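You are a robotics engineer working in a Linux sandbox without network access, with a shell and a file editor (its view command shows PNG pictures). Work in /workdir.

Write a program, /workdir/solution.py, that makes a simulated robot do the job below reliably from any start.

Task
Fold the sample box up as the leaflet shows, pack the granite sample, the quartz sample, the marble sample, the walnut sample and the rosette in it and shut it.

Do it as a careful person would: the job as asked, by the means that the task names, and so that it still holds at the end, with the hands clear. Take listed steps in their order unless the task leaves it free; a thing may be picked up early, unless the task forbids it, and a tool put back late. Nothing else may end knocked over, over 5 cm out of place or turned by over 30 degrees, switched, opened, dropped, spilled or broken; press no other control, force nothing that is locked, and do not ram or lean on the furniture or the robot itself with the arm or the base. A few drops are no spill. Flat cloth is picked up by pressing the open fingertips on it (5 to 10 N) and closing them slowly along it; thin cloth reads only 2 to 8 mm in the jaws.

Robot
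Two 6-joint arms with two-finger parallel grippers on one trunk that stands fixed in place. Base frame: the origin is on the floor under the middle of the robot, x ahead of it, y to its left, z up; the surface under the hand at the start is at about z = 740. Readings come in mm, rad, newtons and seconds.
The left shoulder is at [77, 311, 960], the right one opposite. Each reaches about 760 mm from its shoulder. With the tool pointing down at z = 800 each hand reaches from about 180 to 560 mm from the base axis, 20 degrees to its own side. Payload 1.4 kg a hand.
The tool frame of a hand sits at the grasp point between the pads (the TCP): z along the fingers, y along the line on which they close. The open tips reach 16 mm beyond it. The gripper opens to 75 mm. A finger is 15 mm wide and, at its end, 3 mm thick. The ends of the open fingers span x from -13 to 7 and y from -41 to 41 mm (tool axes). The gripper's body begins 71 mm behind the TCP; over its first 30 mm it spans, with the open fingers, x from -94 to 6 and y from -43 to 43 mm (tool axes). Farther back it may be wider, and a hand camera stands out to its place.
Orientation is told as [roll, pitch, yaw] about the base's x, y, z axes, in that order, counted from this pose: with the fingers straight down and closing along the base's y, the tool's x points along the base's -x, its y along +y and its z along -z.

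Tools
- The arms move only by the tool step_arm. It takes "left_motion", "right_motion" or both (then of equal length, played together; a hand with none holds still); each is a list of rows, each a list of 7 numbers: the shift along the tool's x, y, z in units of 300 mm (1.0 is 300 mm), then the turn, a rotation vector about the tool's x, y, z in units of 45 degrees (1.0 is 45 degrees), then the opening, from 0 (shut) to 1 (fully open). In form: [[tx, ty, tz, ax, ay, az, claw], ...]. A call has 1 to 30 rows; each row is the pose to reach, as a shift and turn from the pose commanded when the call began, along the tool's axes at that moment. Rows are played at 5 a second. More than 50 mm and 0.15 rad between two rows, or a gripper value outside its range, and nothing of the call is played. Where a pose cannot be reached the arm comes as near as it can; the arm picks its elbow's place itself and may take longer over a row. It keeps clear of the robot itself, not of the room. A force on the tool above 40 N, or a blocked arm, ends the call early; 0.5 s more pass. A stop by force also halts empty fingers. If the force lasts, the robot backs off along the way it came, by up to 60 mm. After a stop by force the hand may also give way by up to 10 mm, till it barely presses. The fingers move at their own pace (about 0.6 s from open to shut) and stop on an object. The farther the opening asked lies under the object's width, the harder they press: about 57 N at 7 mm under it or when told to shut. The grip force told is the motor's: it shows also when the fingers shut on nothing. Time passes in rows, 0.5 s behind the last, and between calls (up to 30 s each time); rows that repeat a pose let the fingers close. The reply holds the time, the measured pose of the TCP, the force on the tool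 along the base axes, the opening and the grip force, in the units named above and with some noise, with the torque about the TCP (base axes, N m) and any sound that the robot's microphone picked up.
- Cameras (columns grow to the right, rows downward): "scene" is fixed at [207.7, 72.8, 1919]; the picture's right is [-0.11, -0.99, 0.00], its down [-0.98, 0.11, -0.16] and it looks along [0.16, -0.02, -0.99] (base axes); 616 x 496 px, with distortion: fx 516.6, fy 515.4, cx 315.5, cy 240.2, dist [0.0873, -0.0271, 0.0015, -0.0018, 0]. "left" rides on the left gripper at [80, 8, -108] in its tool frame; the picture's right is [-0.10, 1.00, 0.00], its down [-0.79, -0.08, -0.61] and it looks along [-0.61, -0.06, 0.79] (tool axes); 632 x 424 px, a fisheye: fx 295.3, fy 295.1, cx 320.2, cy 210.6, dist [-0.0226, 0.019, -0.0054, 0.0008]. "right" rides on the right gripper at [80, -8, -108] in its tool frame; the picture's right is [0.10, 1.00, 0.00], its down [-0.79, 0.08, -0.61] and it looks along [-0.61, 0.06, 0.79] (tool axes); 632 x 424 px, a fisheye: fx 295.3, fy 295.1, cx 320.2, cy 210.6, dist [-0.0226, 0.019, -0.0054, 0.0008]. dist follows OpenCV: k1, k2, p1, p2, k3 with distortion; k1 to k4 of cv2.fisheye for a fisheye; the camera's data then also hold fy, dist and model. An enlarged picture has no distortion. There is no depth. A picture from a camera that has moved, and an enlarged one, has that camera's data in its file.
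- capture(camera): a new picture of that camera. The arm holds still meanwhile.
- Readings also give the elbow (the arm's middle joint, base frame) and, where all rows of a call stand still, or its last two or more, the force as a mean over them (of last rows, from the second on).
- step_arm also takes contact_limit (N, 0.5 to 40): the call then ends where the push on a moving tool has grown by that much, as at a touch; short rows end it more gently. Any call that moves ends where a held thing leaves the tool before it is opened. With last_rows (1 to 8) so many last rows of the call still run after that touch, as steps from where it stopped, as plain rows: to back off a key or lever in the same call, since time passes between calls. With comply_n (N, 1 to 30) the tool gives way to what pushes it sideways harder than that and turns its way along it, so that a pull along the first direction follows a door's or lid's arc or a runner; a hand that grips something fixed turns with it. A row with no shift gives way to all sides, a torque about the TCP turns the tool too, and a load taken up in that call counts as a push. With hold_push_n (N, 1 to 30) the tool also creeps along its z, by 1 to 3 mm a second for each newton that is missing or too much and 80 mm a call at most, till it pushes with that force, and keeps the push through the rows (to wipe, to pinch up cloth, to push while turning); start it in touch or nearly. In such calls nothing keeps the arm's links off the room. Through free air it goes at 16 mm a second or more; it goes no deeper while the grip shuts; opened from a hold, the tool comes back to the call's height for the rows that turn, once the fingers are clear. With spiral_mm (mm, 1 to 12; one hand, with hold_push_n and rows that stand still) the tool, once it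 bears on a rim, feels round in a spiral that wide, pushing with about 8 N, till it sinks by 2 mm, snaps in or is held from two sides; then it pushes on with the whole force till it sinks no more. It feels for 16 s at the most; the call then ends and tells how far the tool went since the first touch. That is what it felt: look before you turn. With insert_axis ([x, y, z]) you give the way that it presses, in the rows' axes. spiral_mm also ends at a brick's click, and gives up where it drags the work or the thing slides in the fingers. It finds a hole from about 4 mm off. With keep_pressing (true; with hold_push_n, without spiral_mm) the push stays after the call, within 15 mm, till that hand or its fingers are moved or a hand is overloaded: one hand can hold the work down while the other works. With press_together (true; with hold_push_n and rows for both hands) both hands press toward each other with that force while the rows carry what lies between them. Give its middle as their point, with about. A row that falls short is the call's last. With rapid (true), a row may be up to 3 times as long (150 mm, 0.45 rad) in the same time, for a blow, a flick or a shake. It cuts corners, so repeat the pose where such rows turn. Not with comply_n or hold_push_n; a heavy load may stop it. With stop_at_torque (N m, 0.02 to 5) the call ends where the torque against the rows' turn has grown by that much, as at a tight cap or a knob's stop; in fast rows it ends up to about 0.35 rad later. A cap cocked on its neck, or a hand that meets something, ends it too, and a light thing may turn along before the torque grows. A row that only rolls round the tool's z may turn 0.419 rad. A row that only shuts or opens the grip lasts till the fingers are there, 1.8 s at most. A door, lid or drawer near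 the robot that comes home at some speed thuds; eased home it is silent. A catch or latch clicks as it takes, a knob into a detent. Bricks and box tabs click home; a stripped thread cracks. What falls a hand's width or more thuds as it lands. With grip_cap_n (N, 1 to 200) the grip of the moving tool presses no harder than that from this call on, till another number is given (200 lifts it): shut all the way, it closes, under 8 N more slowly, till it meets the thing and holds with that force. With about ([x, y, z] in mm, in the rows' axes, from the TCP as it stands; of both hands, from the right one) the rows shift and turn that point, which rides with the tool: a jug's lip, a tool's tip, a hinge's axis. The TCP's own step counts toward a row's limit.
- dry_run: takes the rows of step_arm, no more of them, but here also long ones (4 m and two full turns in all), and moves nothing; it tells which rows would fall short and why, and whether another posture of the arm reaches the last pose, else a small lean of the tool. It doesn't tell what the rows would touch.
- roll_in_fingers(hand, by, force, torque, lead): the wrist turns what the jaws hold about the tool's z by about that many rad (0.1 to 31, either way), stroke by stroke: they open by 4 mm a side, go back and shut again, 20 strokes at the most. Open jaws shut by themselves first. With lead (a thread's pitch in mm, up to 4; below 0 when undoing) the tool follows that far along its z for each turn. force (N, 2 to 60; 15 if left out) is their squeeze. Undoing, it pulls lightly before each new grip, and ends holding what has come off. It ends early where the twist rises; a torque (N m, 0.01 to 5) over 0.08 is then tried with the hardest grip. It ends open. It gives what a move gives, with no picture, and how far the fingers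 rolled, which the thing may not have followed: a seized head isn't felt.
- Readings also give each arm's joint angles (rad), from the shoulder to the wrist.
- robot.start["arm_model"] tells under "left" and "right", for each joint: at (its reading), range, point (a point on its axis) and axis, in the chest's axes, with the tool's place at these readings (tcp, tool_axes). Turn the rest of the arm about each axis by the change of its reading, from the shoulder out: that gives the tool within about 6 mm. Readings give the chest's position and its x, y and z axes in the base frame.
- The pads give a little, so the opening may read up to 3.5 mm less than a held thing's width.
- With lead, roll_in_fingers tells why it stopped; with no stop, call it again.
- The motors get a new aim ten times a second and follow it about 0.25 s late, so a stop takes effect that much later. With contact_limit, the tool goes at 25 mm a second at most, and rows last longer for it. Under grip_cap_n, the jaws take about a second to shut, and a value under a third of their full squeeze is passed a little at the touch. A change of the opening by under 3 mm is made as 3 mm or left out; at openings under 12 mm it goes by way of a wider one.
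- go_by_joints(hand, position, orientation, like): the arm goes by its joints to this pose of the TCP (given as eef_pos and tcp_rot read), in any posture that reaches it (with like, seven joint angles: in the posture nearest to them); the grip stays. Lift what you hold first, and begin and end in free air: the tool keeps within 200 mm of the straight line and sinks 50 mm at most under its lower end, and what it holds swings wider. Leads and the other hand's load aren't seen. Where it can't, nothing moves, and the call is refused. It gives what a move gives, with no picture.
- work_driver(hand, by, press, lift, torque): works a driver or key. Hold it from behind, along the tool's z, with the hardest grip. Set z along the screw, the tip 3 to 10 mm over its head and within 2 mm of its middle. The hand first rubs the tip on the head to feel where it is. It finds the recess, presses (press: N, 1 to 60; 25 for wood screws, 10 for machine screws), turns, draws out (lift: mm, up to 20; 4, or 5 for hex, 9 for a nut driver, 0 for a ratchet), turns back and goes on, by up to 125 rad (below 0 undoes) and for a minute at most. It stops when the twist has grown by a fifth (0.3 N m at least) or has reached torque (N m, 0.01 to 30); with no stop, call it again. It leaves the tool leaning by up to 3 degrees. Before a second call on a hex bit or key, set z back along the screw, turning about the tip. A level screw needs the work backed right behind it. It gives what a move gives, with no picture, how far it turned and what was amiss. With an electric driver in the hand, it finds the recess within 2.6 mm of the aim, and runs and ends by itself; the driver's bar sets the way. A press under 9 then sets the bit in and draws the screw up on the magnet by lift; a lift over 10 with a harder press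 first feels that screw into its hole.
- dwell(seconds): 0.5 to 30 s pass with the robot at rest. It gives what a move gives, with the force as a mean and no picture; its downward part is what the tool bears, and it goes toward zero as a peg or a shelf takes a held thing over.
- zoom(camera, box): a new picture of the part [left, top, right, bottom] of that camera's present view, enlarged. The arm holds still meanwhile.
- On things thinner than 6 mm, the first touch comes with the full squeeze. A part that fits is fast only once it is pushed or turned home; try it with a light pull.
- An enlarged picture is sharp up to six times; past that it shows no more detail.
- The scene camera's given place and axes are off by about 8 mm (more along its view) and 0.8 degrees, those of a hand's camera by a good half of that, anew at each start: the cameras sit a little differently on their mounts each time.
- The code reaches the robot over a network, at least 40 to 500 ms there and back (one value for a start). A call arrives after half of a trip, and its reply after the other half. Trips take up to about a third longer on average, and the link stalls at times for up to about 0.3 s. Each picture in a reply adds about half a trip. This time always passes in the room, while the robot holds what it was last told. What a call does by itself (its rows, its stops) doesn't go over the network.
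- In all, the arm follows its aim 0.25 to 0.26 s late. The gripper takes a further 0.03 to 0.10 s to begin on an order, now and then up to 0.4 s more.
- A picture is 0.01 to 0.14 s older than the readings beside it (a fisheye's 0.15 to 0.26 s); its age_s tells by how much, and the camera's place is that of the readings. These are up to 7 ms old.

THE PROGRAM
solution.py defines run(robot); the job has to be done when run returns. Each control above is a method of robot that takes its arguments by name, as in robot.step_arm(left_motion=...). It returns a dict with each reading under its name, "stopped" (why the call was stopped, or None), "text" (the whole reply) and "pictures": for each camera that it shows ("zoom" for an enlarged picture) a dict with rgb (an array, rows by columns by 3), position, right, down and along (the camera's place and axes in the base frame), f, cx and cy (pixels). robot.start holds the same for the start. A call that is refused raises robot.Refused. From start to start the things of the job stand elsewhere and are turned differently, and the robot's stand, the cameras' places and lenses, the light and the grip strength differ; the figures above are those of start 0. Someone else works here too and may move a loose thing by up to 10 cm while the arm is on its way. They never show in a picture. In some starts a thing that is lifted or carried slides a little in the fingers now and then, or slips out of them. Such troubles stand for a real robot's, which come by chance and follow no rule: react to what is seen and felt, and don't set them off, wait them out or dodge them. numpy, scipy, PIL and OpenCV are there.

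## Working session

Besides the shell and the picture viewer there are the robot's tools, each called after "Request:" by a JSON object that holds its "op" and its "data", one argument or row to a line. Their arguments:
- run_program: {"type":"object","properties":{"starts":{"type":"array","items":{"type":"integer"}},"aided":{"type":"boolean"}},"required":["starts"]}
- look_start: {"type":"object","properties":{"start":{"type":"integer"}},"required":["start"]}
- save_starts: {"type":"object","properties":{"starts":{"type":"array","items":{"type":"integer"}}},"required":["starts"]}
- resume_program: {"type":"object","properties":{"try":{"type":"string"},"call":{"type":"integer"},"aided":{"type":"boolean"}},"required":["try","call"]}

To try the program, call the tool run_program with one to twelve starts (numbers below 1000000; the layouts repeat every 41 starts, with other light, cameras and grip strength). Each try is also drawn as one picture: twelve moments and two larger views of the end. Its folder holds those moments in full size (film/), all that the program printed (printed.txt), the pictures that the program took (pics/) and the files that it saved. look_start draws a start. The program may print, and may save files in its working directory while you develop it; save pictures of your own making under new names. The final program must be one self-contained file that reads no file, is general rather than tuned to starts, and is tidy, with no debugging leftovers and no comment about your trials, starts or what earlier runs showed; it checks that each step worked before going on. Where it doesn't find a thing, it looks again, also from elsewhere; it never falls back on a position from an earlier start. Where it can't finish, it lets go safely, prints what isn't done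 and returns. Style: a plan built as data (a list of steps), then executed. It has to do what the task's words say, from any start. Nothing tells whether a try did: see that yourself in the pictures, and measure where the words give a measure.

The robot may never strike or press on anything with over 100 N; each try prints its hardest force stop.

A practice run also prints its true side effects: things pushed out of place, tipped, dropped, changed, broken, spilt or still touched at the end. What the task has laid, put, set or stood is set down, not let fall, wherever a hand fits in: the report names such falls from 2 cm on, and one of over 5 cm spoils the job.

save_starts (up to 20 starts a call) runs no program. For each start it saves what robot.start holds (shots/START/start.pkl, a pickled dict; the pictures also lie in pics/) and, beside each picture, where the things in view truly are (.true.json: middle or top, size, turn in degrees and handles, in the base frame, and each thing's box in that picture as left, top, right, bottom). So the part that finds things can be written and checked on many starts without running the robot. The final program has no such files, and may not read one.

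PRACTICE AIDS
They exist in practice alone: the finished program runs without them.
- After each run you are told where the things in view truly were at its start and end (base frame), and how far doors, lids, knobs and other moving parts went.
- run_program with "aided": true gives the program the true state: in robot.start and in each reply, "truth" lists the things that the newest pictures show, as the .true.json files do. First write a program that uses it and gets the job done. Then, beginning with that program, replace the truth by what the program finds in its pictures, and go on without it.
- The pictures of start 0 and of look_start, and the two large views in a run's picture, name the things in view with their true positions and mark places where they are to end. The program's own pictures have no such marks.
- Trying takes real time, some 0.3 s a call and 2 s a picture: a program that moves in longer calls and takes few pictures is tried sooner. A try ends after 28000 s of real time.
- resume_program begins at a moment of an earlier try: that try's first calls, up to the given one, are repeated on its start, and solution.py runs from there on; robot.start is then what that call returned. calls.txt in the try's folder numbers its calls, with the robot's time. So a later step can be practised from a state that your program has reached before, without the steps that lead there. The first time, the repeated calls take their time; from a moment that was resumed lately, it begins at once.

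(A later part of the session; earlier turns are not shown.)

```bash
cd /workdir && cat src/c_box.py src/d_view.py src/g_eyes.py src/dev.py
```

```text
# ----------------------------------------------------------------- the box
# Box frame: origin on the table under the middle of the floor, y toward the lid, z up.

CARD = 3.0
HALF_OUTLINE = [
    (36.5, -188.6), (37.7, -191.5), (68.9, -191.5), (70.7, -188.6), (90.7, -188.6), (94.2, -133.8), (97.6, -133.6),
    (97.4, -79.3), (100.2, -79.3), (100.2, -138), (135.8, -138), (145.8, -118), (146, -79.2), (147.8, -79.2),
    (147.8, 79.2), (146, 79.2), (145.8, 118), (135.8, 138), (100.2, 138), (100.2, 79.2), (97.2, 79.2), (97, 134),
    (93, 134), (92.9, 140), (100.8, 141.7), (110.7, 148.4), (119, 157.9), (127.9, 171.5), (135.3, 187.5),
    (135.3, 263.7), (93.2, 279.7), (93, 287), (87.7, 287), (75.7, 330)]


def mirrored(half):
    return np.array(half + [(-x, y) for x, y in half[::-1]], float)


OUTLINE = mirrored(HALF_OUTLINE)
SLOTS = [np.array([(s * 34.7, -77.4), (s * 34.7, -72.5), (s * 71.9, -72.5), (s * 71.9, -77.4)])[::s] for s in (1, -1)]


def edge_points(polygons, step=5.0, shortest=8.0):
    """Points along the sides of anticlockwise polygons, with their outward normals."""
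    points, normals = [], []
    for polygon in polygons:
        for a, b in zip(polygon, np.roll(polygon, -1, 0)):
            length = np.linalg.norm(b - a)
            if length >= shortest:
                n = max(1, int((length - 4) / step))
                d = (b - a) / length
                points.append(a + np.outer(2 + (np.arange(n) + 0.5) / n * (length - 4), d))
                normals.append(np.tile([d[1], -d[0]], (n, 1)))
    return np.concatenate(points), np.concatenate(normals)


class Panel:
    """A panel as it lies in the flat blank: its parent, a point of its crease, the way out from there, its corners."""

    def __init__(self, parent, crease, out, corners, spread=45.0, width=None):
        self.parent, self.crease, self.out = parent, vec(*crease, CARD / 2), vec(*out, 0)
        self.axis = np.cross(self.out, UP)
        corners = np.array(corners, float)
        area = (corners[:, 0] * np.roll(corners[:, 1], -1) - corners[:, 1] * np.roll(corners[:, 0], -1)).sum()
        self.corners = corners if area > 0 else corners[::-1]
        self.width = np.median(np.sort((self.corners - crease) @ out)[-2:]) if width is None else width
        self.grips = (-spread, 0, spread)
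        low, high = corners.min(0) + 8, corners.max(0) - 4
        inside = [p for p in np.mgrid[low[0]:high[0]:16, low[1]:high[1]:16].reshape(2, -1).T
                  if cv2.pointPolygonTest(np.float32(corners), tuple(p), False) > 0]
        flat = np.array([*self.corners, *edge_points([self.corners], 12)[0], *inside])
        self.points = np.c_[flat, np.full(len(flat), CARD / 2)]

    def frame(self, along=0.0):
        """On the table under the crease: x outward, y along the crease."""
        return Pose(self.crease * (1, 1, 0) - along * self.axis, np.c_[self.out, -self.axis, UP])


PANELS = {
    "floor": Panel(None, (0, 0), (0, 1), mirrored([(96.5, -81.6), (96.5, 81.6)])),
    "front wall": Panel("floor", (0, -81.6), (0, -1), mirrored([(97.5, -132.6), (97.5, -81.6)])),
    "wall top": Panel("front wall", (0, -132.6), (0, -1), mirrored([(93.8, -139.5), (94.2, -132.6)])),
    "inner wall": Panel("wall top", (0, -139.5), (0, -1), mirrored(HALF_OUTLINE[:5] + [(93.8, -139.5)]), 15, 49.1),
    "back wall": Panel("floor", (0, 81.6), (0, 1), mirrored([(97.1, 81.6), (97.1, 132.6)])),
    "lid": Panel("back wall", (0, 132.6), (0, 1), mirrored([(93, 132.6), (93, 285.7)])),
    "lid flap": Panel("lid", (0, 285.7), (0, 1), mirrored([(88, 285.7), (75.7, 330)]), 30)}
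SIDES = {"right": 1, "left": -1}
for side, s in SIDES.items():
    PANELS[side + " side"] = Panel("floor", (s * 96.5, 0), (s, 0), [(s * x, y) for x, y in (
        (96.5, -78), (147.8, -78), (147.8, 78), (96.5, 78))])
    for end, e in (("front", -1), ("back", 1)):
        PANELS[f"{side} {end} ear"] = Panel(side + " side", (s * 123, e * 78), (0, e), [(s * x, e * y) for x, y in (
            (100.2, 78), (100.2, 138), (135.8, 138), (145.8, 118), (146, 78))])
    PANELS[side + " lid wing"] = Panel("lid", (s * 92.4, 225), (s, 0), [(s * x, y) for x, y in (
        [(92.4, 140)] + HALF_OUTLINE[24:30] + [(92.4, 280)])], 20)


def fold(angles):
    """Where each panel's flat coordinates get to with the creases at these angles (numbers or arrays)."""
    poses = {}
    for name, panel in PANELS.items():
        R = about(panel.axis, angles.get(name, 0.0))
        turn = Pose(panel.crease - R @ panel.crease, R)
        poses[name] = poses[panel.parent] @ turn if panel.parent else turn
    return poses


def card_points(angles, without=()):
    poses = fold(angles)
    return np.concatenate([poses[name] @ panel.points for name, panel in PANELS.items() if name not in without])


# Each sample's length, width and height, and its place in the box: x, y and the axis along which the fingers close.
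SAMPLES = {"granite sample": (50, 50, 20), "quartz sample": (50, 50, 20), "marble sample": (50, 50, 20),
           "walnut sample": (70, 45, 19), "rosette": (56, 56, 20)}
PLACES = {"granite sample": (-57, 37, "y"), "quartz sample": (0, 37, "y"), "marble sample": (57, 37, "y"),
          "walnut sample": (-40, -27, "y"), "rosette": (42, -28, "x")}


# ----------------------------------------------------------------- cameras

class View:
    """A picture with its lens and the place of its camera."""

    def __init__(self, picture, pose=None):
        self.rgb = np.asarray(picture["rgb"])
        self.pose = camera_pose(picture) if pose is None else pose
        self.focal = vec(picture["f"], picture.get("fy", picture["f"]))
        self.centre = vec(picture["cx"], picture["cy"])
        self.model, self.dist = picture.get("model"), picture.get("dist")

    def project(self, points, pose=None):
        c = (pose or self.pose).inv() @ points
        x, y, z, k = c[..., 0], c[..., 1], c[..., 2], self.dist
        if self.model == "fisheye":
            r = np.hypot(x, y) + 1e-9
            a = np.arctan2(r, z)
            s = a * (1 + a ** 2 * (k[0] + a ** 2 * (k[1] + a ** 2 * (k[2] + a ** 2 * k[3])))) / r
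            u, v = np.where(a < 1.06, x * s, -9), y * s
        else:
            z = np.maximum(z, 1e-3)
            u, v = np.clip(x / z, -1.5, 1.5), np.clip(y / z, -1.5, 1.5)
            if self.model == "radial":
                r2 = u * u + v * v
                s = 1 + r2 * (k[0] + r2 * (k[1] + r2 * k[4]))
                u, v = u * s + 2 * k[2] * u * v + k[3] * (r2 + 2 * u * u), v * s + k[2] * (r2 + 2 * v * v) + 2 * k[3] * u * v
        return np.stack([u, v], -1) * self.focal + self.centre


def sample(image, uv, outside=0):
    """Bilinear values of an image at pixel places of any shape."""
    uv = np.asarray(uv, np.float32)
    flat = uv.reshape(1, -1, 2) if uv.ndim != 3 else uv
    out = cv2.remap(image, flat, None, cv2.INTER_LINEAR, borderMode=cv2.BORDER_CONSTANT, borderValue=outside)
    return out.reshape(uv.shape[:-1] + image.shape[2:])


# --------------------------------------------------------------- the blank

def dark_mask(view):
    """Where the picture shows the black grippers (or anything else as dark)."""
    value = cv2.GaussianBlur(view.rgb.max(2), (0, 0), 1)
    mask = cv2.morphologyEx((value < 0.45 * np.percentile(value, 90)).astype(np.uint8), cv2.MORPH_OPEN, np.ones((5, 5)))
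    return cv2.dilate(mask, np.ones((9, 9))).astype(np.float32)


def find_edges(image, blocked, uv, normal, reach):
    """The steepest fall of brightness along each normal: its distance and whether there is one."""
    blur = max(0.7, reach / 12)
    steps = np.arange(-reach - 1, reach + 1.01, 0.5)
    line = uv[:, None] + steps[None, :, None] * normal[:, None]
    value = sample(cv2.GaussianBlur(image, (0, 0), blur), line)
    bad = sample(blocked, line, 1) > 0.01
    fall = np.where(bad[:, 1:-1], 0, value[:, :-2] - value[:, 2:])
    i = np.clip(fall.argmax(1), 1, fall.shape[1] - 2)
    a, b, c = (fall[np.arange(len(i)), i + k] for k in (-1, 0, 1))
    distance = steps[1:-1][i] + 0.5 * np.clip(0.5 * (a - c) / (a - 2 * b + c - 1e-6), -1, 1)
    return distance, (b > 5.6 / blur) & (a > 0) & (c > 0) & ~bad[:, len(steps) // 2]


def fit_blank(view, blank, reaches=(30, 20, 12, 8, 5, 3, 3)):
    """The camera's pose relative to the flat blank, its information matrix and the count of agreeing edge points."""
    flat, normals = edge_points([OUTLINE] + SLOTS)
    slit = (np.abs(np.abs(flat[:, 0]) - 98.5) < 2.5) & (np.abs(flat[:, 1]) < 139) & (np.abs(normals[:, 0]) > 0.9)
    narrow = slit | ((np.abs(flat[:, 1] + 75) < 4) & (np.abs(flat[:, 0]) < 73))
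    points = np.c_[flat, np.full(len(flat), CARD)]
    normals = np.c_[normals, np.zeros(len(flat))]
    blue, blocked = view.rgb[..., 2].astype(np.float32), dark_mask(view)
    camera = blank.inv() @ view.pose
    for reach in reaches:
        uv = view.project(points, camera)
        along = unit(view.project(points + np.cross(UP, normals), camera) - uv + 1e-9)
        n = np.c_[along[:, 1], -along[:, 0]]
        n *= np.sign(((view.project(points + normals, camera) - uv) * n).sum(1))[:, None]
        distance, found = find_edges(blue, blocked, uv, n, reach)
        found &= ~narrow | (reach <= 4)
        J = np.stack([((view.project(points, nudge(camera, e)) - uv) * n).sum(1) / e.sum()
                      for e in np.diag([0.1] * 3 + [1e-3] * 3)], 1)
        J[~found] = 0
        x = np.zeros(6)
        for k in range(8):
            weight = found / (1 + ((distance - J @ x) / max(0.4, reach / 4 / (1 + k / 3))) ** 2) ** 2
            H = (J.T * weight) @ J + np.diag([1e-3] * 3 + [1e2] * 3)
            x = np.linalg.solve(H, (J.T * weight) @ distance)
        camera = nudge(camera, x)
    return camera, H, int((weight > 0.5).sum())


# ------------------------------------------------------------- calibration

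def calibrate(arms, shots, blank):
    """Fits joint offsets, camera mounts and the blank's pose to shots (hand, q, camera in the blank, information)."""
    fixed = []
    for hand, q, seen, H in shots:
        spread = 0.3 ** 2 * np.linalg.inv(H) + np.diag([0.5 ** 2] * 3 + [np.radians(0.12) ** 2] * 3)
        fixed.append((q + SAG * weight_torques(hand, q), np.linalg.cholesky(np.linalg.inv(spread)).T))
    prior = np.r_[np.tile(np.r_[[0.8, 0.6, 0.6, 1.5, 1.5, 1.5], [4.0] * 3, np.radians([0.5] * 3)], 2), 50, 50, 0.3, 0.3]

    def unpack(x):
        x = x * prior
        mounts = {h: nudge(arms[h].mount_told, x[12 * i + 6:12 * i + 12]) for i, h in enumerate(HANDS)}
        return {h: x[12 * i:12 * i + 6] for i, h in enumerate(HANDS)}, mounts, nudge(blank, [*x[24:27], 0, 0, x[27]])

    def misses(x):
        offsets, mounts, place = unpack(x)
        out = []
        for (hand, _, seen, _), (q, weight) in zip(shots, fixed):
            d = (place @ seen).inv() @ tool_at(hand, q + offsets[hand]) @ mounts[hand]
            out.append(weight @ np.r_[d.p, log_rot(d.R)])
        return np.r_[np.concatenate(out), x]

    best = least_squares(misses, np.zeros(28), loss="soft_l1", f_scale=2.0, max_nfev=12)
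    offsets, mounts, place = unpack(best.x)
    for h in HANDS:
        arms[h].offset, arms[h].mount = offsets[h], mounts[h]
    return place, np.linalg.norm(best.fun[:-28].reshape(-1, 6), axis=1)


class Eyes:
    def __init__(self, body, scene):
        self.body, self.scene = body, scene


# ---- development helpers
import pickle, os, time
np.set_printoptions(precision=1, suppress=True, linewidth=200)
SHORT = {'right side': 'RS', 'left side': 'LS', 'right front ear': 'RFE', 'left front ear': 'LFE', 'right back ear': 'RBE', 'left back ear': 'LBE',
         'front wall': 'FW', 'wall top': 'WT', 'inner wall': 'IW', 'back wall': 'BW', 'lid': 'LID', 'lid flap': 'FLAP', 'right lid wing': 'RW', 'left lid wing': 'LW'}
def truth_line(reply):
    o = []
    for t in reply.get('truth', []):
        n = t['name'][11:]
        if t['name'] == 'sample box': o.insert(0, 'box %s y%d t%s' % ([int(c) for c in t['centre']], t['yaw'] % 360, t['tilt']))
        elif n in SHORT and abs(t['now']) > 1.5: o.append('%s=%.0f' % (SHORT[n], t['now']))
    return ' '.join(o)
class Counter:
    def __init__(self, robot, n=0):
        self._r, self.n, self.start, self.Refused = robot, n, robot.start, robot.Refused
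    def __getattr__(self, name):
        def call(**kw):
            try:
                r = getattr(self._r, name)(**kw)
            finally:
                self.n += 1
            self.last = r
            if name in ('zoom', 'capture') and 'heard' in r['text']: print('  <%d %s heard %s>' % (self.n, name, r.get('heard')))
            odd = [l for l in r["text"].split("\n") if not l.startswith("stopped") and name in ('step_arm', 'go_by_joints', 'dwell') and not l.startswith(('time_s', 'left_', 'right_', 'chest ')) and 'joints allow a turn' not in l and 'stops so far' not in l]
            if odd or r['stopped']: print('  <%d %s of %d rows: %s | %s>' % (self.n, name, len(kw.get('left_motion') or kw.get('right_motion') or ()), str(r["stopped"])[:75], " / ".join(odd)[:90]))
            return r
        return call
class _P(pickle.Pickler):
    def persistent_id(self, o):
        if isinstance(o, Counter): return 'robot'
        if (isinstance(o, type) or callable(o)) and globals().get(getattr(o, '__name__', '')) is o and getattr(o, '__module__', '') == __name__: return o.__name__
def save_state(job, note='', *things):
    robot = job.body.robot; coming, job.coming = job.coming, []
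    _P(open('state_%d.pkl' % robot.n, 'wb')).dump((job,) + things); job.coming = coming
    print('[state %d t=%.0f] %s' % (robot.n, robot.last.get('time_s', -1), note))
def load_state(robot, run, call):
    robot = Counter(robot, call); robot.last = robot.start
    class U(pickle.Unpickler):
        def persistent_load(self, i): return robot if i == 'robot' else globals()[i]
    out = U(open('/workdir/runs/%s/state_%d.pkl' % (run, call), 'rb')).load()
    return out if len(out) > 1 else out[0]
def tip(job, h, point=(0, 0, 16)):
    a, F = job.arms[h], job.scene.box
    d = a.told.inv() @ a.aim
    return '%s tip %s goal %s F %s w %.1f g %.0f off %.0f/%.2f' % (h[0], F.inv() @ (a.pose @ point), F.inv() @ (a.goal @ point), F.R.T @ a.force, a.width, a.grip, norm(d.p), norm(log_rot(d.R)))
class TruthEyes:
    def __init__(self, body, scene):
        self.body, self.scene, self.fix, self.now, self.B = body, scene, Pose(), {}, None
        self.read(body.robot.start); self.use()
    def read(self, r):
        T = {t['name']: t for t in r['truth']}
        self.now.update({n[11:]: t['now'] for n, t in T.items() if 'now' in t})
        self.things = {n: T[n] for n in SAMPLES if n in T}
        self.T = T
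        if 'sample box' not in T: return
        a, b = [(0, 0)], [T['sample box']['centre'][:2]]
        for n in ('right side', 'left side', 'front wall', 'back wall'):
            if 'sample box ' + n in T: a.append(PANELS[n].crease[:2]); b.append(T['sample box ' + n]['pivot'][:2])
        a, b = np.array(a, float), np.array(b, float)
        yaw = T['sample box']['yaw']
        if len(a) >= 4:
            za, zb = (a - a.mean(0)) @ (1, 1j), (b - b.mean(0)) @ (1, 1j)
            yaw = yaw + 0.7 * wrap(np.degrees(np.angle((zb * za.conj()).sum())) - yaw)
        p = b.mean(0) - rz(yaw)[:2, :2] @ a.mean(0)
        self.B = on_table(p[0], p[1], yaw)
        self.T = T
    def infer(self):
        T = self.T
        if 'sample box back wall' not in T and 'sample box lid' in T:
            y, z = (self.B.inv() @ T['sample box lid']['pivot'])[1:] - (81.6, 1.5)
            self.now['back wall'] = float(np.degrees(np.arctan2(z, y)))
    def use(self):
        self.infer()
        self.scene.box = self.fix @ self.B; self.scene.angles.update(self.now)
        for n, t in self.things.items():
            if t['centre'][2] < 751.5: self.scene.samples[n] = self.fix @ on_table(*t['centre'][:2], t['yaw'])
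    def log(self, h, note, quiet=False):
        body = self.body; v = body.look(h); r = body.robot.last; a = body.arms[h]
        before = (self.scene.box.p, self.scene.box.R, dict(self.scene.angles))
        self.read(r); B = self.fix @ self.B
        if not quiet: print('#%d %s %s: %s' % (body.robot.n, h, note, truth_line(r)))
        pickle.dump(dict(picture=r['pictures'][h], pose=(v.pose.p, v.pose.R), q=a.q, width=a.width, hand=h, note=note, truth=r['truth'], now=dict(self.now), before=before,
                         B=(B.p, B.R), fix=(self.fix.p, self.fix.R), tools={k: (b.pose.p, b.pose.R, b.width, b.q + b.offset) for k, b in body.arms.items()}), open('look_%03d.pkl' % body.robot.n, 'wb'))
        return v
    def check_box(self, h, expected=None):
        self.log(h, str(expected or 'hover'), not expected); self.use()
    def check_sample(self, h, name):
        self.log(h, name, True); self.use()
    def note(self, h, text, w=230):
        if not NOTES: return
        r = self.body.robot.zoom(camera=h, box=[320 - w, 424 - w * 1.34, 320 + w, 424]); self.read(r)
        print('#%d %s %s: %s' % (self.body.robot.n, h, text, truth_line(r)))
    def snap(self, note='', size=450, at=(0, 0, 20)):
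        v, B = self.view, self.B
        u = v.project(B @ vec(*at)); w = size * v.focal[0] / np.linalg.norm(B.p - v.pose.p) / 2
        r = self.body.robot.zoom(camera='scene', box=[float(np.clip(c, 0, m)) for c, m in zip((u[0] - w, u[1] - w * .8, u[0] + w, u[1] + w * .8), (616, 496, 616, 496))])
        print('#%d %s: %s' % (self.body.robot.n, note, truth_line(r))); self.read(r)
NOTES = True
def dev_calibrate(job):
    body, blank, shots = job.body, job.scene.box, []
    job.park()
    for h in HANDS:
        arm = body.arms[h]
        c = blank.p
        az = np.degrees(np.arctan2(c[1] - SHOULDER[h][1], c[0] - 60))
        for roll, pitch, spin, dist in ((0, -5, 0, 300), (-25, -10, 30, 230), (25, -20, 80, 260), (-20, 10, 95, 300), (0, -30, 0, 280), (25, -10, -30, 230), (20, 10, -95, 300), (-25, -20, -80, 260)):
            R = rz(az) @ rx(roll) @ ry(pitch) @ rz(spin) @ TOOL_DOWN
            best = None
            for k in range(8):
                d = R @ unit([-0.45, 0, 0.89])
                cam = c - d * dist - rz(az) @ vec(20 * k, 0, 0)
                P = Pose(cam - R @ vec(80, 0, -108), R)
                P.p[2] = max(P.p[2], 830)
                if job.scene.arm_room(h, arm.solve(P)) > 6: best = P; break
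            if best is None: continue
            job.travel(h, best); body.wait(0.5)
            seen, H, n = fit_blank(job.eyes.log(h, 'cal', True), blank)
            if n > 60: shots.append((h, arm.q.copy(), seen, H))
        job.park(h)
    place, miss = calibrate(body.arms, shots, blank)
    print('cal', len(shots), miss, place.p, place.yaw(), [a.offset for a in body.arms.values()])
    job.eyes.fix = place @ blank.inv(); job.eyes.use()
def dev_job(robot, edge, leaf):
    job = Job(Counter(robot)); job.eyes = TruthEyes(job.body, job.scene); job.eyes.view = View(robot.start['pictures']['scene'])
    job.scene.edge, job.scene.leaflet = edge, Pose((leaf[0], leaf[1], TABLE_Z), rz(leaf[2]) @ ry(-60))
    dev_calibrate(job)
    sc = job.scene
    job.sides = sorted(SIDES, key=lambda d: -sc.cast(Act(sc.angles, Flip.kinds(d + ' side', sc.angles)), sc.box).score)
    return job
def dev_run(job, first=0, last=None):
    plan = make_plan(job.sides)
    for i, step in list(enumerate(plan))[first:last]:
        job.coming = plan[i + 1:]
        save_state(job, 'before step %d %s' % (i, step.title))
        for _ in range(step.tries):
            if step.done(job.scene): break
            step.do(job, step)
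        if not step.done(job.scene):
            print('FAILED', step.title); break
    save_state(job, 'end')
```

```bash
cd /workdir && cat src/e_strokes.py
```

```text
# ----------------------------------------------------------------- strokes
# A stroke gives the waypoints of one hand in the frame of the box.

def upright(camera, lean=0.0, toward=0.0):
    """Tool axes with the fingers down and the camera toward azimuth `camera`; the top then leans toward `toward`."""
    return rz(toward) @ ry(lean) @ rz(camera - toward) @ np.diag([1.0, -1.0, -1.0])


def across(lean, side, tilt):
    """Tool axes for fingers that close across a crease. The top leans outward by `lean` and toward the camera,
    which is on `side`, by `tilt`."""
    return ry(lean) @ rx(-tilt * side) @ upright(90 * side)


def tool(at, R, point=TIP):
    """The pose that has `point` of the tool at `at`."""
    return Pose(at - R @ point, R)


def rim(width, angle, strip=0.0):
    """The lower edge of a panel's free rim in its crease's frame; a strip behind the crease turns half as far."""
    return vec(0, 0, CARD / 2) + ry(-angle) @ vec(width, 0, -CARD / 2) + (ry(-angle / 2) - np.eye(3)) @ vec(strip, 0, 0)


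class Stroke:
    hands = HANDS
    touches = ()      # the panels that it is meant to touch
    moves = {}        # the angles to which it takes panels
    beside = [slice(None)]    # the keys that it is at during each stroke of the other hand
    cost = 0.0        # how much less it is liked than the plainest of its kind
    farthest = 900.0  # how far from the shoulder the arm is firm enough for it

    def keys(self):
        """The waypoints by which its room is judged; the first is where it begins."""
        raise NotImplementedError


class Flip(Stroke):
    """Starts a panel off the table: one fingertip pins the card behind the crease, the other grips the rim and
    the hand rolls over."""

    ROLL, PIN, SQUEEZE = 34.0, 24.0, 17
    farthest = 475.0

    def __init__(self, name, angles, along, side, tilt):
        self.frame, self.side, self.tilt = PANELS[name].frame(along), side, tilt
        self.pin = vec(-2.5 if name == "inner wall" else -4, 0, CARD)
        self.span = rim(PANELS[name].width, max(angles[name], 0))[0] + 1
        self.touches, self.cost = (name,), abs(tilt) / 2 + abs(along) / 30

    @classmethod
    def kinds(cls, name, angles):
        return [cls(name, angles, a, s, t) for a in PANELS[name].grips for s in (1, -1) for t in (-15, 0, 15)]

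    def at(self, roll, wider=0.0, shift=(0, 0, 0), pin=0.0, lift=0.0, **how):
        gap = self.span + wider
        inner, outer = vec(6 * np.sign(self.tilt), -self.side * (gap / 2 + 3), 16), vec(0, self.side * gap / 2, 16)
        pose = tool(self.pin + shift, across(3 - roll, self.side, self.tilt), inner)
        lift = lift * (ry(-roll) @ UP)
        return To(pose, gap if wider else None, [(-pin * UP - lift, inner), (lift, outer)], **how).placed(self.frame)

    def land(self):
        return [self.at(0, 7, (-2, 0, 8)), self.at(0, 7, (-2, 0, -1), speed=50), self.at(0, 7, (-2, 0, -1), self.PIN - 3, -7, speed=100)]

    def gripped(self, width):
        """Takes in where the fingers found the rim; tells whether they did."""
        off = self.span - 1 - width
        self.pin[0] += np.clip(off, -6, 6)
        self.span -= np.clip(off, -6, 6)
        return abs(off) < 9

    def roll(self, start, end):
        return [self.at(a, pin=self.PIN, lift=6 * min(a / 24, 1)) for a in np.linspace(start, end, 3)[1:]]

    def leave(self, roll=ROLL):
        return [self.at(roll, 12, pin=8, rows=2), self.at(roll, 12, (0, 0, 2)), self.at(roll, 12, (0, 0, 50))]

    def keys(self):
        return [self.at(0, 7, (-2, 0, 65)), self.land()[-1], self.at(self.ROLL, 1, pin=self.PIN, lift=6), self.leave()[-1]]


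class Bend(Stroke):
    """Forks the rim of a raised panel, pinches it and bends it well over, so that it springs back about upright."""

    def __init__(self, name, angles, along, side, tilt, lean, top):
        panel, self.top = PANELS[name], top
        self.frame, self.width, self.side, self.tilt = panel.frame(along), panel.width, side, tilt
        self.rest, self.strip = max(angles[name], 13), 6.9 * (name == "inner wall")
        self.lean = min(lean, 90 - self.rest)
        self.depth = min((rim(self.width, self.rest)[2] - 3 * sin(self.lean) - 0.5) / cos(self.lean) - 6 * abs(sin(tilt)), 24)
        self.touches = (name, *(n for n in PANELS if PANELS[n].parent == name))
        self.cost = abs(tilt) / 3 + abs(along) / 30 + abs(lean - 15) / 2 + (124 - top) * 0.6

    @classmethod
    def kinds(cls, name, angles):
        return [cls(name, angles, a, s, t, lean, top) for a in PANELS[name].grips for s in (1, -1) for t in (-15, 0, 15)
                for lean, top in ((15, 124), (8, 124), (15, 100))]

    def gap(self, angle):
        slant = max(90 - self.lean - angle, 0)
        return (self.depth * sin(slant) + CARD) / cos(slant)

    def at(self, angle, wider=0.0, shift=(0, 0, 0), press=0.0, **how):
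        gap = min(self.gap(angle) + max(wider, 0), OPEN)
        place = rim(self.width, angle, self.strip * (angle > self.rest)) + shift
        pose = tool(place, across(min(self.lean, 90 - angle), self.side, self.tilt), vec(0, self.side * gap / 2, 16 - self.depth))
        return To(pose, gap + min(wider, 0), [(-press * UP, TIP)], **how).placed(self.frame)

    def fork(self):
        return [self.at(self.rest, 12, (8, 0, 30)), self.at(self.rest, 12, (5, 0, 0), speed=80), self.at(self.rest, rows=2)]

    def bend(self):
        return ([self.at(a, -2) for a in np.linspace(self.rest, 90 - self.lean, 9)[1:]] + [self.at(90 - self.lean, -3)]
                + [self.at(a, -3, press=4) for a in np.linspace(90 - self.lean, self.top, 8)[1:]] + [To(rows=2)])

    def leave(self):
        return [self.at(a, -3) for a in (self.top - 18, 85, 75)] + [self.at(75, 24, (8, 0, 0), rows=2), self.at(75, 24, (10, 0, 50))]

    def keys(self):
        return [self.at(self.rest, 12, (8, 0, 60)), self.fork()[1], self.at(90, -3), self.at(self.top, -3, press=4), self.leave()[-1]]


class Hold(Stroke):
    """The shut fingertips pressed on the floor of the box."""

    PRESS = 18.0

    def __init__(self, place, camera, lean, toward):
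        self.place, self.R = vec(*place, CARD), upright(camera, lean, toward)
        self.corner = vec(6, 3, 16) * np.r_[-np.sign(np.round(self.R[2, :2], 2)), 1]
        self.cost = abs(lean - 20) / 4

    @classmethod
    def kinds(cls, rows):
        return [cls((x, y), c + t, lean, t) for x in (-40, 0, 40) for y in rows for t in range(0, 360, 45)
                for lean, c in ((10, 0), (25, 0), (25, 45), (25, -45), (25, 90), (25, -90), (40, 75), (40, -75))]

    def at(self, height, press=0.0, **how):
        return To(tool(self.place + height * UP, self.R, self.corner), 0, [(-press * UP, self.corner)], **how)

    def land(self):
        return [self.at(8), self.at(-1, speed=50), self.at(-1, self.PRESS, speed=100)]

    def leave(self):
        return [self.at(-1), self.at(85)]

    def keys(self):
        return [self.at(85), self.at(0, self.PRESS)]


class Twist(Stroke):
    """Pinches an ear from above and turns it round its crease."""

    TOP, WALL = 110.0, 80.0

    def __init__(self, name, angles, side, tilt):
        wall = PANELS[name].parent
        self.frame, self.side, self.tilt = PANELS[wall].frame(), side, tilt
        self.end = np.sign(PANELS[name].out[1] * PANELS[wall].out[0])
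        self.rest, self.start = angles[wall], angles[name]
        self.touches, self.moves, self.cost = (name, wall), {name: self.TOP, wall: self.WALL}, abs(tilt) / 3

    @classmethod
    def kinds(cls, name, angles):
        return [cls(name, angles, s, t) for s in (1, -1) for t in (-15, 0, 15)]

    def at(self, angle, gap=0.0, out=0.0, wall=WALL, **how):
        radius = 32 if self.side != self.end else 42
        ear = turn_about((0, 0, CARD / 2), ry(90 - wall)) @ turn_about((0, self.end * 78, 0), rz(self.end * angle))
        pose = ear @ tool(vec(0, self.end * (78 + radius), 30 + out), across(0, self.side, self.tilt))
        return To(pose, gap, [], **how).placed(self.frame)

    def fork(self):
        to_rest = Pose(self.frame.R @ (rim(45, self.rest) - rim(45, self.WALL)))
        return [self.at(self.start, 40, 60).placed(to_rest), self.at(self.start, 40, speed=100).placed(to_rest), self.at(self.start, 3, rows=3)]

    def bend(self):
        return ([self.at(a, speed=np.interp(a, (30, 80), (150, 50))) for a in np.linspace(self.start, self.TOP, 10)]
                + [self.at(self.TOP, rows=3)])

    def leave(self):
        wall = (self.WALL + self.rest) / 2
        return [self.at(90), self.at(75), self.at(75, 36, wall=wall, rows=3), self.at(75, 36, 60, wall=wall)]

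    def keys(self):
        return self.fork()[:2] + [self.at(a) for a in (55, self.TOP)] + self.leave()[-1:]


class Raise(Stroke):
    """Pinches the standing inner wall and lifts the front wall by it."""

    TOP, DEPTH = 78.0, 22.0
    touches, moves = ("front wall", "wall top", "inner wall"), {"front wall": TOP, "inner wall": 30}

    def __init__(self, angles, side, tilt):
        self.frame, self.side, self.tilt = PANELS["front wall"].frame(), side, tilt
        self.start, self.rest = angles["front wall"], angles["wall top"] + angles["inner wall"]
        self.cost = abs(tilt) / 3

    @classmethod
    def kinds(cls, angles):
        return [cls(angles, s, t) for s in (1, -1) for t in (-15, 0, 15)]

    def at(self, angle, gap=0.0, out=0.0, lift=0.0, **how):
        slope = min(self.rest + angle, np.interp(angle, (0, self.TOP), (self.rest + 15, 105)))
        place = vec(0, 0, CARD / 2) + ry(-angle) @ vec(57.9, 0, 0) + ry(-slope) @ vec(49.1 - self.DEPTH + out, 0, 0)
        return To(tool(place, across(90 - slope, self.side, self.tilt)), gap, [(ry(-angle) @ UP * lift, TIP)], **how).placed(self.frame)

    def fork(self):
        return [self.at(self.start, 44, 60), self.at(self.start, 44, speed=100), self.at(self.start, 3, rows=3), self.at(self.start)]

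    def bend(self):
        return [self.at(a, lift=2.5, speed=100) for a in np.linspace(self.start, self.TOP, 9)[1:]] + [self.at(self.TOP, lift=2.5, rows=2)]

    def leave(self):
        return [self.at(60), self.at(42), self.at(42, 40, rows=3), self.at(42, 40, 45)]

    def keys(self):
        return self.fork()[:2] + [self.at(35), self.bend()[-1]] + self.leave()[-1:]


class Heave(Stroke):
    """Pinches a wing hard and swings the lid and the back wall up by it."""

    TOP = 78.0
    touches = ("back wall", "lid", "lid flap", "right lid wing", "left lid wing")
    moves = {"back wall": TOP, "lid": 0}

    def __init__(self, wing, angles, camera, tilt, slant):
        name = wing + " lid wing"
        self.sign, self.camera, self.tilt, self.slant = SIDES[wing], camera, tilt, slant
        self.rest, self.back, self.lid = angles[name], angles["back wall"], angles["lid"]
        self.frame = PANELS[name].frame(self.sign * np.interp(tilt, (20, 60), (-25, 5)))
        self.cost = abs(tilt - 30) / 10 + abs(slant - 80) / 5

    @classmethod
    def kinds(cls, angles):
        grips = [(-1, 0), (-1, 20), (1, 15), (1, 30), (1, 45), (1, 60)]
        return [cls(w, angles, c, t, slant) for w in SIDES for c, t in grips for slant in (68, 80, 95)]

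    def at(self, back, lid, gap=0.0, out=0.0, pull=0.0, **how):
        R = across(90 - self.slant, self.sign * self.camera, self.tilt * self.camera)
        place = vec(0, 0, CARD / 2) + ry(-(self.rest if gap else self.slant)) @ vec(17, 0, 0)
        flat = self.frame @ tool(place - out * R[:, 2], R)
        hinge = flat.inv() @ vec(92 * self.sign, 132.6, 1.5)
        pose = fold({"back wall": back, "lid": lid})["lid"] @ flat
        return To(pose, gap, [(rx(back) @ UP * pull, hinge)], **how)

    def fork(self):
        start = self.back, self.lid
        return [self.at(*start, 40, 55), self.at(*start, 40, speed=100), self.at(*start, 3, rows=3), self.at(*start)]

    def bend(self):
        way = np.linspace((self.back, self.lid), (self.TOP, -7), 8)[1:]
        return [self.at(b, lid, pull=np.interp(b, (20, 80), (2, 4)), speed=120) for b, lid in way] + [To(rows=2)]

    def leave(self):
        rest = 36
        return [self.at(rest + 15, -3, pull=1), self.at(rest, -3), self.at(rest, -3, 40, rows=3), self.at(rest, -3, 40, 55)]

    def keys(self):
        return self.fork()[:2] + self.bend()[3:7:3] + self.leave()[-1:]


class Shove(Stroke):
    """Shut fingertips reach behind one end of the raised back wall and push it forward."""

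    TOP, PUSH = 110.0, 7.5
    touches = ("back wall", "lid", "right back ear", "left back ear", "right lid wing", "left lid wing")
    moves = {"back wall": TOP, "lid": 3}

    def __init__(self, angles, end, behind, lean, camera):
        self.end, self.rest, self.behind, self.lean, self.camera = end, angles["back wall"], behind, lean, camera
        self.cost = abs(lean - 50) / 3 + abs(behind) / 10

    @classmethod
    def kinds(cls, angles):
        return [cls(angles, *how) for how in product((1, -1), (-15, 0, 15), (42, 50), (-90, 90))]

    def at(self, angle, clear=0.0, out=0.0, push=0.0, **how):
        along, normal = vec(0, cos(angle), sin(angle)), vec(0, -sin(angle), cos(angle))
        place = vec(self.end * (80 + out), 81.6, 1.5) + 42 * along - (7 + clear) * normal + UP * max(out - 45, 0) * 1.5
        toward = 90 - self.end * (90 - np.interp(angle, (50, 105), (self.behind, 45)))
        R = upright(toward + self.end * self.camera, np.interp(angle, (50, 105), (self.lean, 30)), toward)
        return To(tool(place, R), 0, [(push * normal, TIP)], **how)

    def fork(self):
        return [self.at(self.rest, 8, 45), self.at(self.rest, 8, speed=80)]

    def bend(self, top=TOP, push=PUSH):
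        return [self.at(a, push=np.interp(a, (self.rest, 70, top), (0, 3, push)), speed=80) for a in np.linspace(self.rest, top, 8)] + [To(rows=2)]

    def leave(self):
        return [self.at(90, push=2), self.at(60), self.at(55, 10), self.at(55, 10, 45), self.at(55, 10, 80)]

    def keys(self):
        return [self.at(self.rest, 8, 80)] + self.fork() + self.bend()[-2:-1]


class Pinch(Stroke):
    """Pinches a side from above at an angle, to carry the box or to set the side upright."""

    def __init__(self, name, angles, along, side, tilt, angle):
        self.frame, self.side, self.tilt = PANELS[name].frame(along), side, tilt
        self.name, self.rest, self.angle = name, angles[name], max(angle, min(angles[name], 90))
        self.touches = (name, *(n for n in PANELS if PANELS[n].parent == name))
        self.cost = abs(tilt) / 3 + abs(along) / 30 + abs(self.angle - self.rest) / 8

    @classmethod
    def kinds(cls, name, angles, upright, places=(-50, 0, 50)):
        return [cls(name, angles, *how) for how in product(places, (1, -1), (-15, 0, 15, 30), upright)]

    def at(self, angle=None, gap=0.0, out=0.0, press=0.0, **how):
        place = vec(0, 0, CARD / 2 + out) + ry(-(angle or self.angle)) @ vec(47, 0, 0)
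        return To(tool(place, across(90 - self.angle, self.side, self.tilt), vec(0, 0, 0)), gap, [(-press * UP, TIP)], **how).placed(self.frame)

    def land(self, press=0.0):
        return [self.at(self.rest, 44, speed=100), self.at(gap=6, rows=4), self.at(), self.at(press=press, rows=3)]

    def leave(self):
        slack = (self.rest + self.angle) / 2
        return [self.at(rows=2), self.at(slack, 44, rows=3), self.at(slack, 44, 60)]

    def keys(self):
        return [self.at(self.rest, 44, 60), self.at(self.rest, 44), self.at()]


class Roll(Stroke):
    """One finger stands the front wall up and backs it; the other rolls the inner wall down over the ears.
    The palm then presses the tabs into their slots."""

    LEVER, PALM_TILT = 35.0, -28.0
    touches = ("front wall", "wall top", "inner wall", "right front ear", "left front ear", "right side", "left side")
    moves, beside = {"front wall": 90, "inner wall": 78}, [slice(0, 4), slice(3, 4), slice(3, 4), slice(3, 5)]

    def __init__(self, angles, side, along, tilt):
        self.side, self.along, self.tilt, self.rest = side, side * along, tilt, min(angles["front wall"], 60)
        self.lead, self.cost = 0.0, abs(tilt) / 5

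    @classmethod
    def kinds(cls, angles):
        return [cls(angles, s, a, t) for s in (1, -1) for a in (42, 58) for t in (-12, 0, 12)]

    def at(self, y, z, lean, gap, back=(0, 0), lead=(0, 0), tilt=None, speed=80, **how):
        """The backing pad's tip is at (y, z); `back` and `lead` are the two fingers' forces."""
        tips = [vec(0, k * self.side * gap / 2, 16) for k in (1, -1)]
        pose = tool(vec(self.along, y + self.lead, z), rz(-90) @ across(lean, self.side, self.tilt if tilt is None else tilt), tips[0])
        return To(pose, gap, [(vec(0, *f), tip) for f, tip in zip((back, lead), tips)], speed, **how)

    def behind(self, angle, clear=0.0, out=0.0, gap=OPEN, **how):
        along, normal = vec(-cos(angle), sin(angle)), vec(sin(angle), cos(angle))
        force = 0.08 * (angle - self.rest) * normal
        return self.at(*(vec(-81.6, 1.5) + (38 + out) * along - (1.5 + clear) * normal), 65, gap, force, **how)

    def land(self):
        return [self.behind(self.rest, 10, 62), self.behind(self.rest, 14, 30, speed=150), self.behind(self.rest, 12)]

    def stand(self):
        return [self.behind(a) for a in np.linspace(self.rest, 86, 6)]

    def beak(self, gap=24, load=1.0):
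        return self.at(-84, 40, 65 - 8 * load, gap, (4 + 1.5 * load, -4 * load), (0, -11 * load), rows=4)

    def over(self, height, lean, gap, back=0.0, press=0.0, reach=LEVER, **how):
        """The leading tip is over the inner wall, `reach` inside the front wall."""
        return self.at(reach - 81.6 - gap * cos(lean), height - gap * sin(lean), lean, gap, (back, 0), (0, -press), **how)

    def roll(self):
        return [self.at(-84, 40, 60, 48, (4, -1), rows=4), self.over(80, 48, 56, 4, rows=3), self.over(66, 40, 49, 4, 3, rows=3),
                self.over(62, 38, 48, 2, 9, rows=3)]

    def push(self, height, press):
        """The fork narrows as it sinks, so that the leading tip stays on the inner wall's face."""
        lean, gap = np.interp(height, (35, 55), (8, 15)), np.interp(height, (25, 35, 45, 55), (20, 28, 34, 38))
        return self.at(-84.5, height - gap * sin(lean), lean, gap, lead=(0, -press), tilt=self.PALM_TILT, rows=4)

    def palm(self, height, press=0.0, gap=0.0, **how):
        corner, pose = vec(-80, 0, -71), tool(vec(self.along, -77.5, 0), rz(-90) @ across(0, self.side, self.PALM_TILT))
        return To(pose.shifted(UP * (56 + height - (pose @ corner)[2])), gap, [(-press * UP, corner)], **how)

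    def leave(self):
        return [self.palm(0), self.palm(2, gap=30, rows=3), self.palm(25), self.at(-96, 80, 10, 30)]

    def keys(self):
        return (self.land()[::2] + [self.stand()[-1], self.beak(), self.roll()[-1], self.push(55, 24)]
                + [self.palm(0, 30, 12), self.leave()[-1]])


def lid_point(back, opening, along, depth=0.0):
    """A point `along` the lid from its hinge and `depth` under it; `opening` is the lid's slope above the rim."""
    return (vec(0, 81.6, 1.5) + 51 * vec(0, cos(back), sin(back)) + along * vec(0, -cos(opening), sin(opening))
            - depth * vec(0, sin(opening), cos(opening)))


class Tuck(Stroke):
    """Shut fingertips press a wing inward and lead the lid down by it."""

    WAY = [(62, 85), (72, 68), (82, 58), (88, 52), (90, 45), (90, 38), (90, 30)]
    ALONG, DEPTH, PUSH = 45.0, 24.0, 5.5

    def __init__(self, wing, angles, camera, lean, turn):
        self.sign, self.rest = SIDES[wing], angles[wing + " lid wing"]
        self.start = angles["back wall"], 180 - angles["back wall"] - angles["lid"]
        toward = 90 - self.sign * (90 - turn)
        self.R = upright(toward + camera, lean, toward)
        self.touches = (wing + " lid wing", wing + " side")
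        self.cost = abs(lean - 38) / 4 + abs(turn) / 10 + (abs(camera) != 90) * 3

    @classmethod
    def kinds(cls, wing, angles):
        return [cls(wing, angles, c, lean, t) for c in (90, -90) for lean in (38, 48) for t in (-25, 0, 25)]

    def at(self, back, opening, wing, clear=0.0, height=0.0, push=0.0, pull=0.0, **how):
        place = lid_point(back, opening, self.ALONG, self.DEPTH * sin(wing)) + height * UP
        place[0] = self.sign * (96.4 + self.DEPTH * cos(wing) + clear)
        return To(tool(place, self.R), 0, [(vec(-self.sign * push, -pull, 0), TIP)], **how)

    def land(self):
        return [self.at(*self.start, self.rest, 20), self.at(*self.start, self.rest, 2, speed=80), self.at(*self.start, 110, push=self.PUSH, speed=60)]

    def lower(self):
        return [self.at(b, a, 110, push=self.PUSH, pull=np.interp(b, (self.start[0], 90), (0, 1.3)), speed=60)
                for b, a in self.WAY if a < self.start[1]]

    def leave(self):
        return [self.at(*self.WAY[-1], 90, 5, 5, pull=1), self.at(*self.WAY[-1], 90, 25, 20), self.at(*self.WAY[-1], 90, 50, 70)]

    def keys(self):
        return [self.at(*self.start, self.rest, 45, 50)] + self.land()[:1] + self.lower()[-1:] + self.leave()[-1:]


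class Take(Stroke):
    """Grips a sample across its width, in the sample's frame."""

    hands = ("left",)
    FORCE = 28

    def __init__(self, name, quarter, tilt, skew=0.0):
        self.width, self.tilt, self.quarter = SAMPLES[name][1], tilt, quarter
        turn = rz(90 * quarter + skew)
        self.grip = tool(turn @ vec(0, -3 * sin(tilt), 4 + 6 * abs(sin(tilt))), turn @ across(0, 1, tilt))
        self.cost = abs(tilt - 10) / 6 + abs(skew) / 3

    @classmethod
    def kinds(cls, name, tilts, skews=(0,)):
        quarters = (1, 3) if SAMPLES[name][0] > SAMPLES[name][1] else range(4)
        return [cls(name, *how) for how in product(quarters, tilts, skews)]

    def at(self, height, gap=0.0, **how):
        return To(self.grip.shifted(height * UP), gap, [], **how)

    def keys(self):
        return [self.at(70, OPEN), self.at(0, OPEN)]


class Put(Take):
    """Sets a sample down at its place in the box."""

    def __init__(self, name, quarter, tilt):
        super().__init__(name, quarter, tilt)
        self.grip = self.grip.shifted(vec(*PLACES[name][:2], CARD))

    @classmethod
    def kinds(cls, name, tilts=(0, 12, 22)):
        return [cls(name, q, t) for q in ((1, 3) if PLACES[name][2] == "y" else (0, 2)) for t in tilts]

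    def keys(self):
        return [self.at(70, self.width), self.at(0, self.width + 6)]
```

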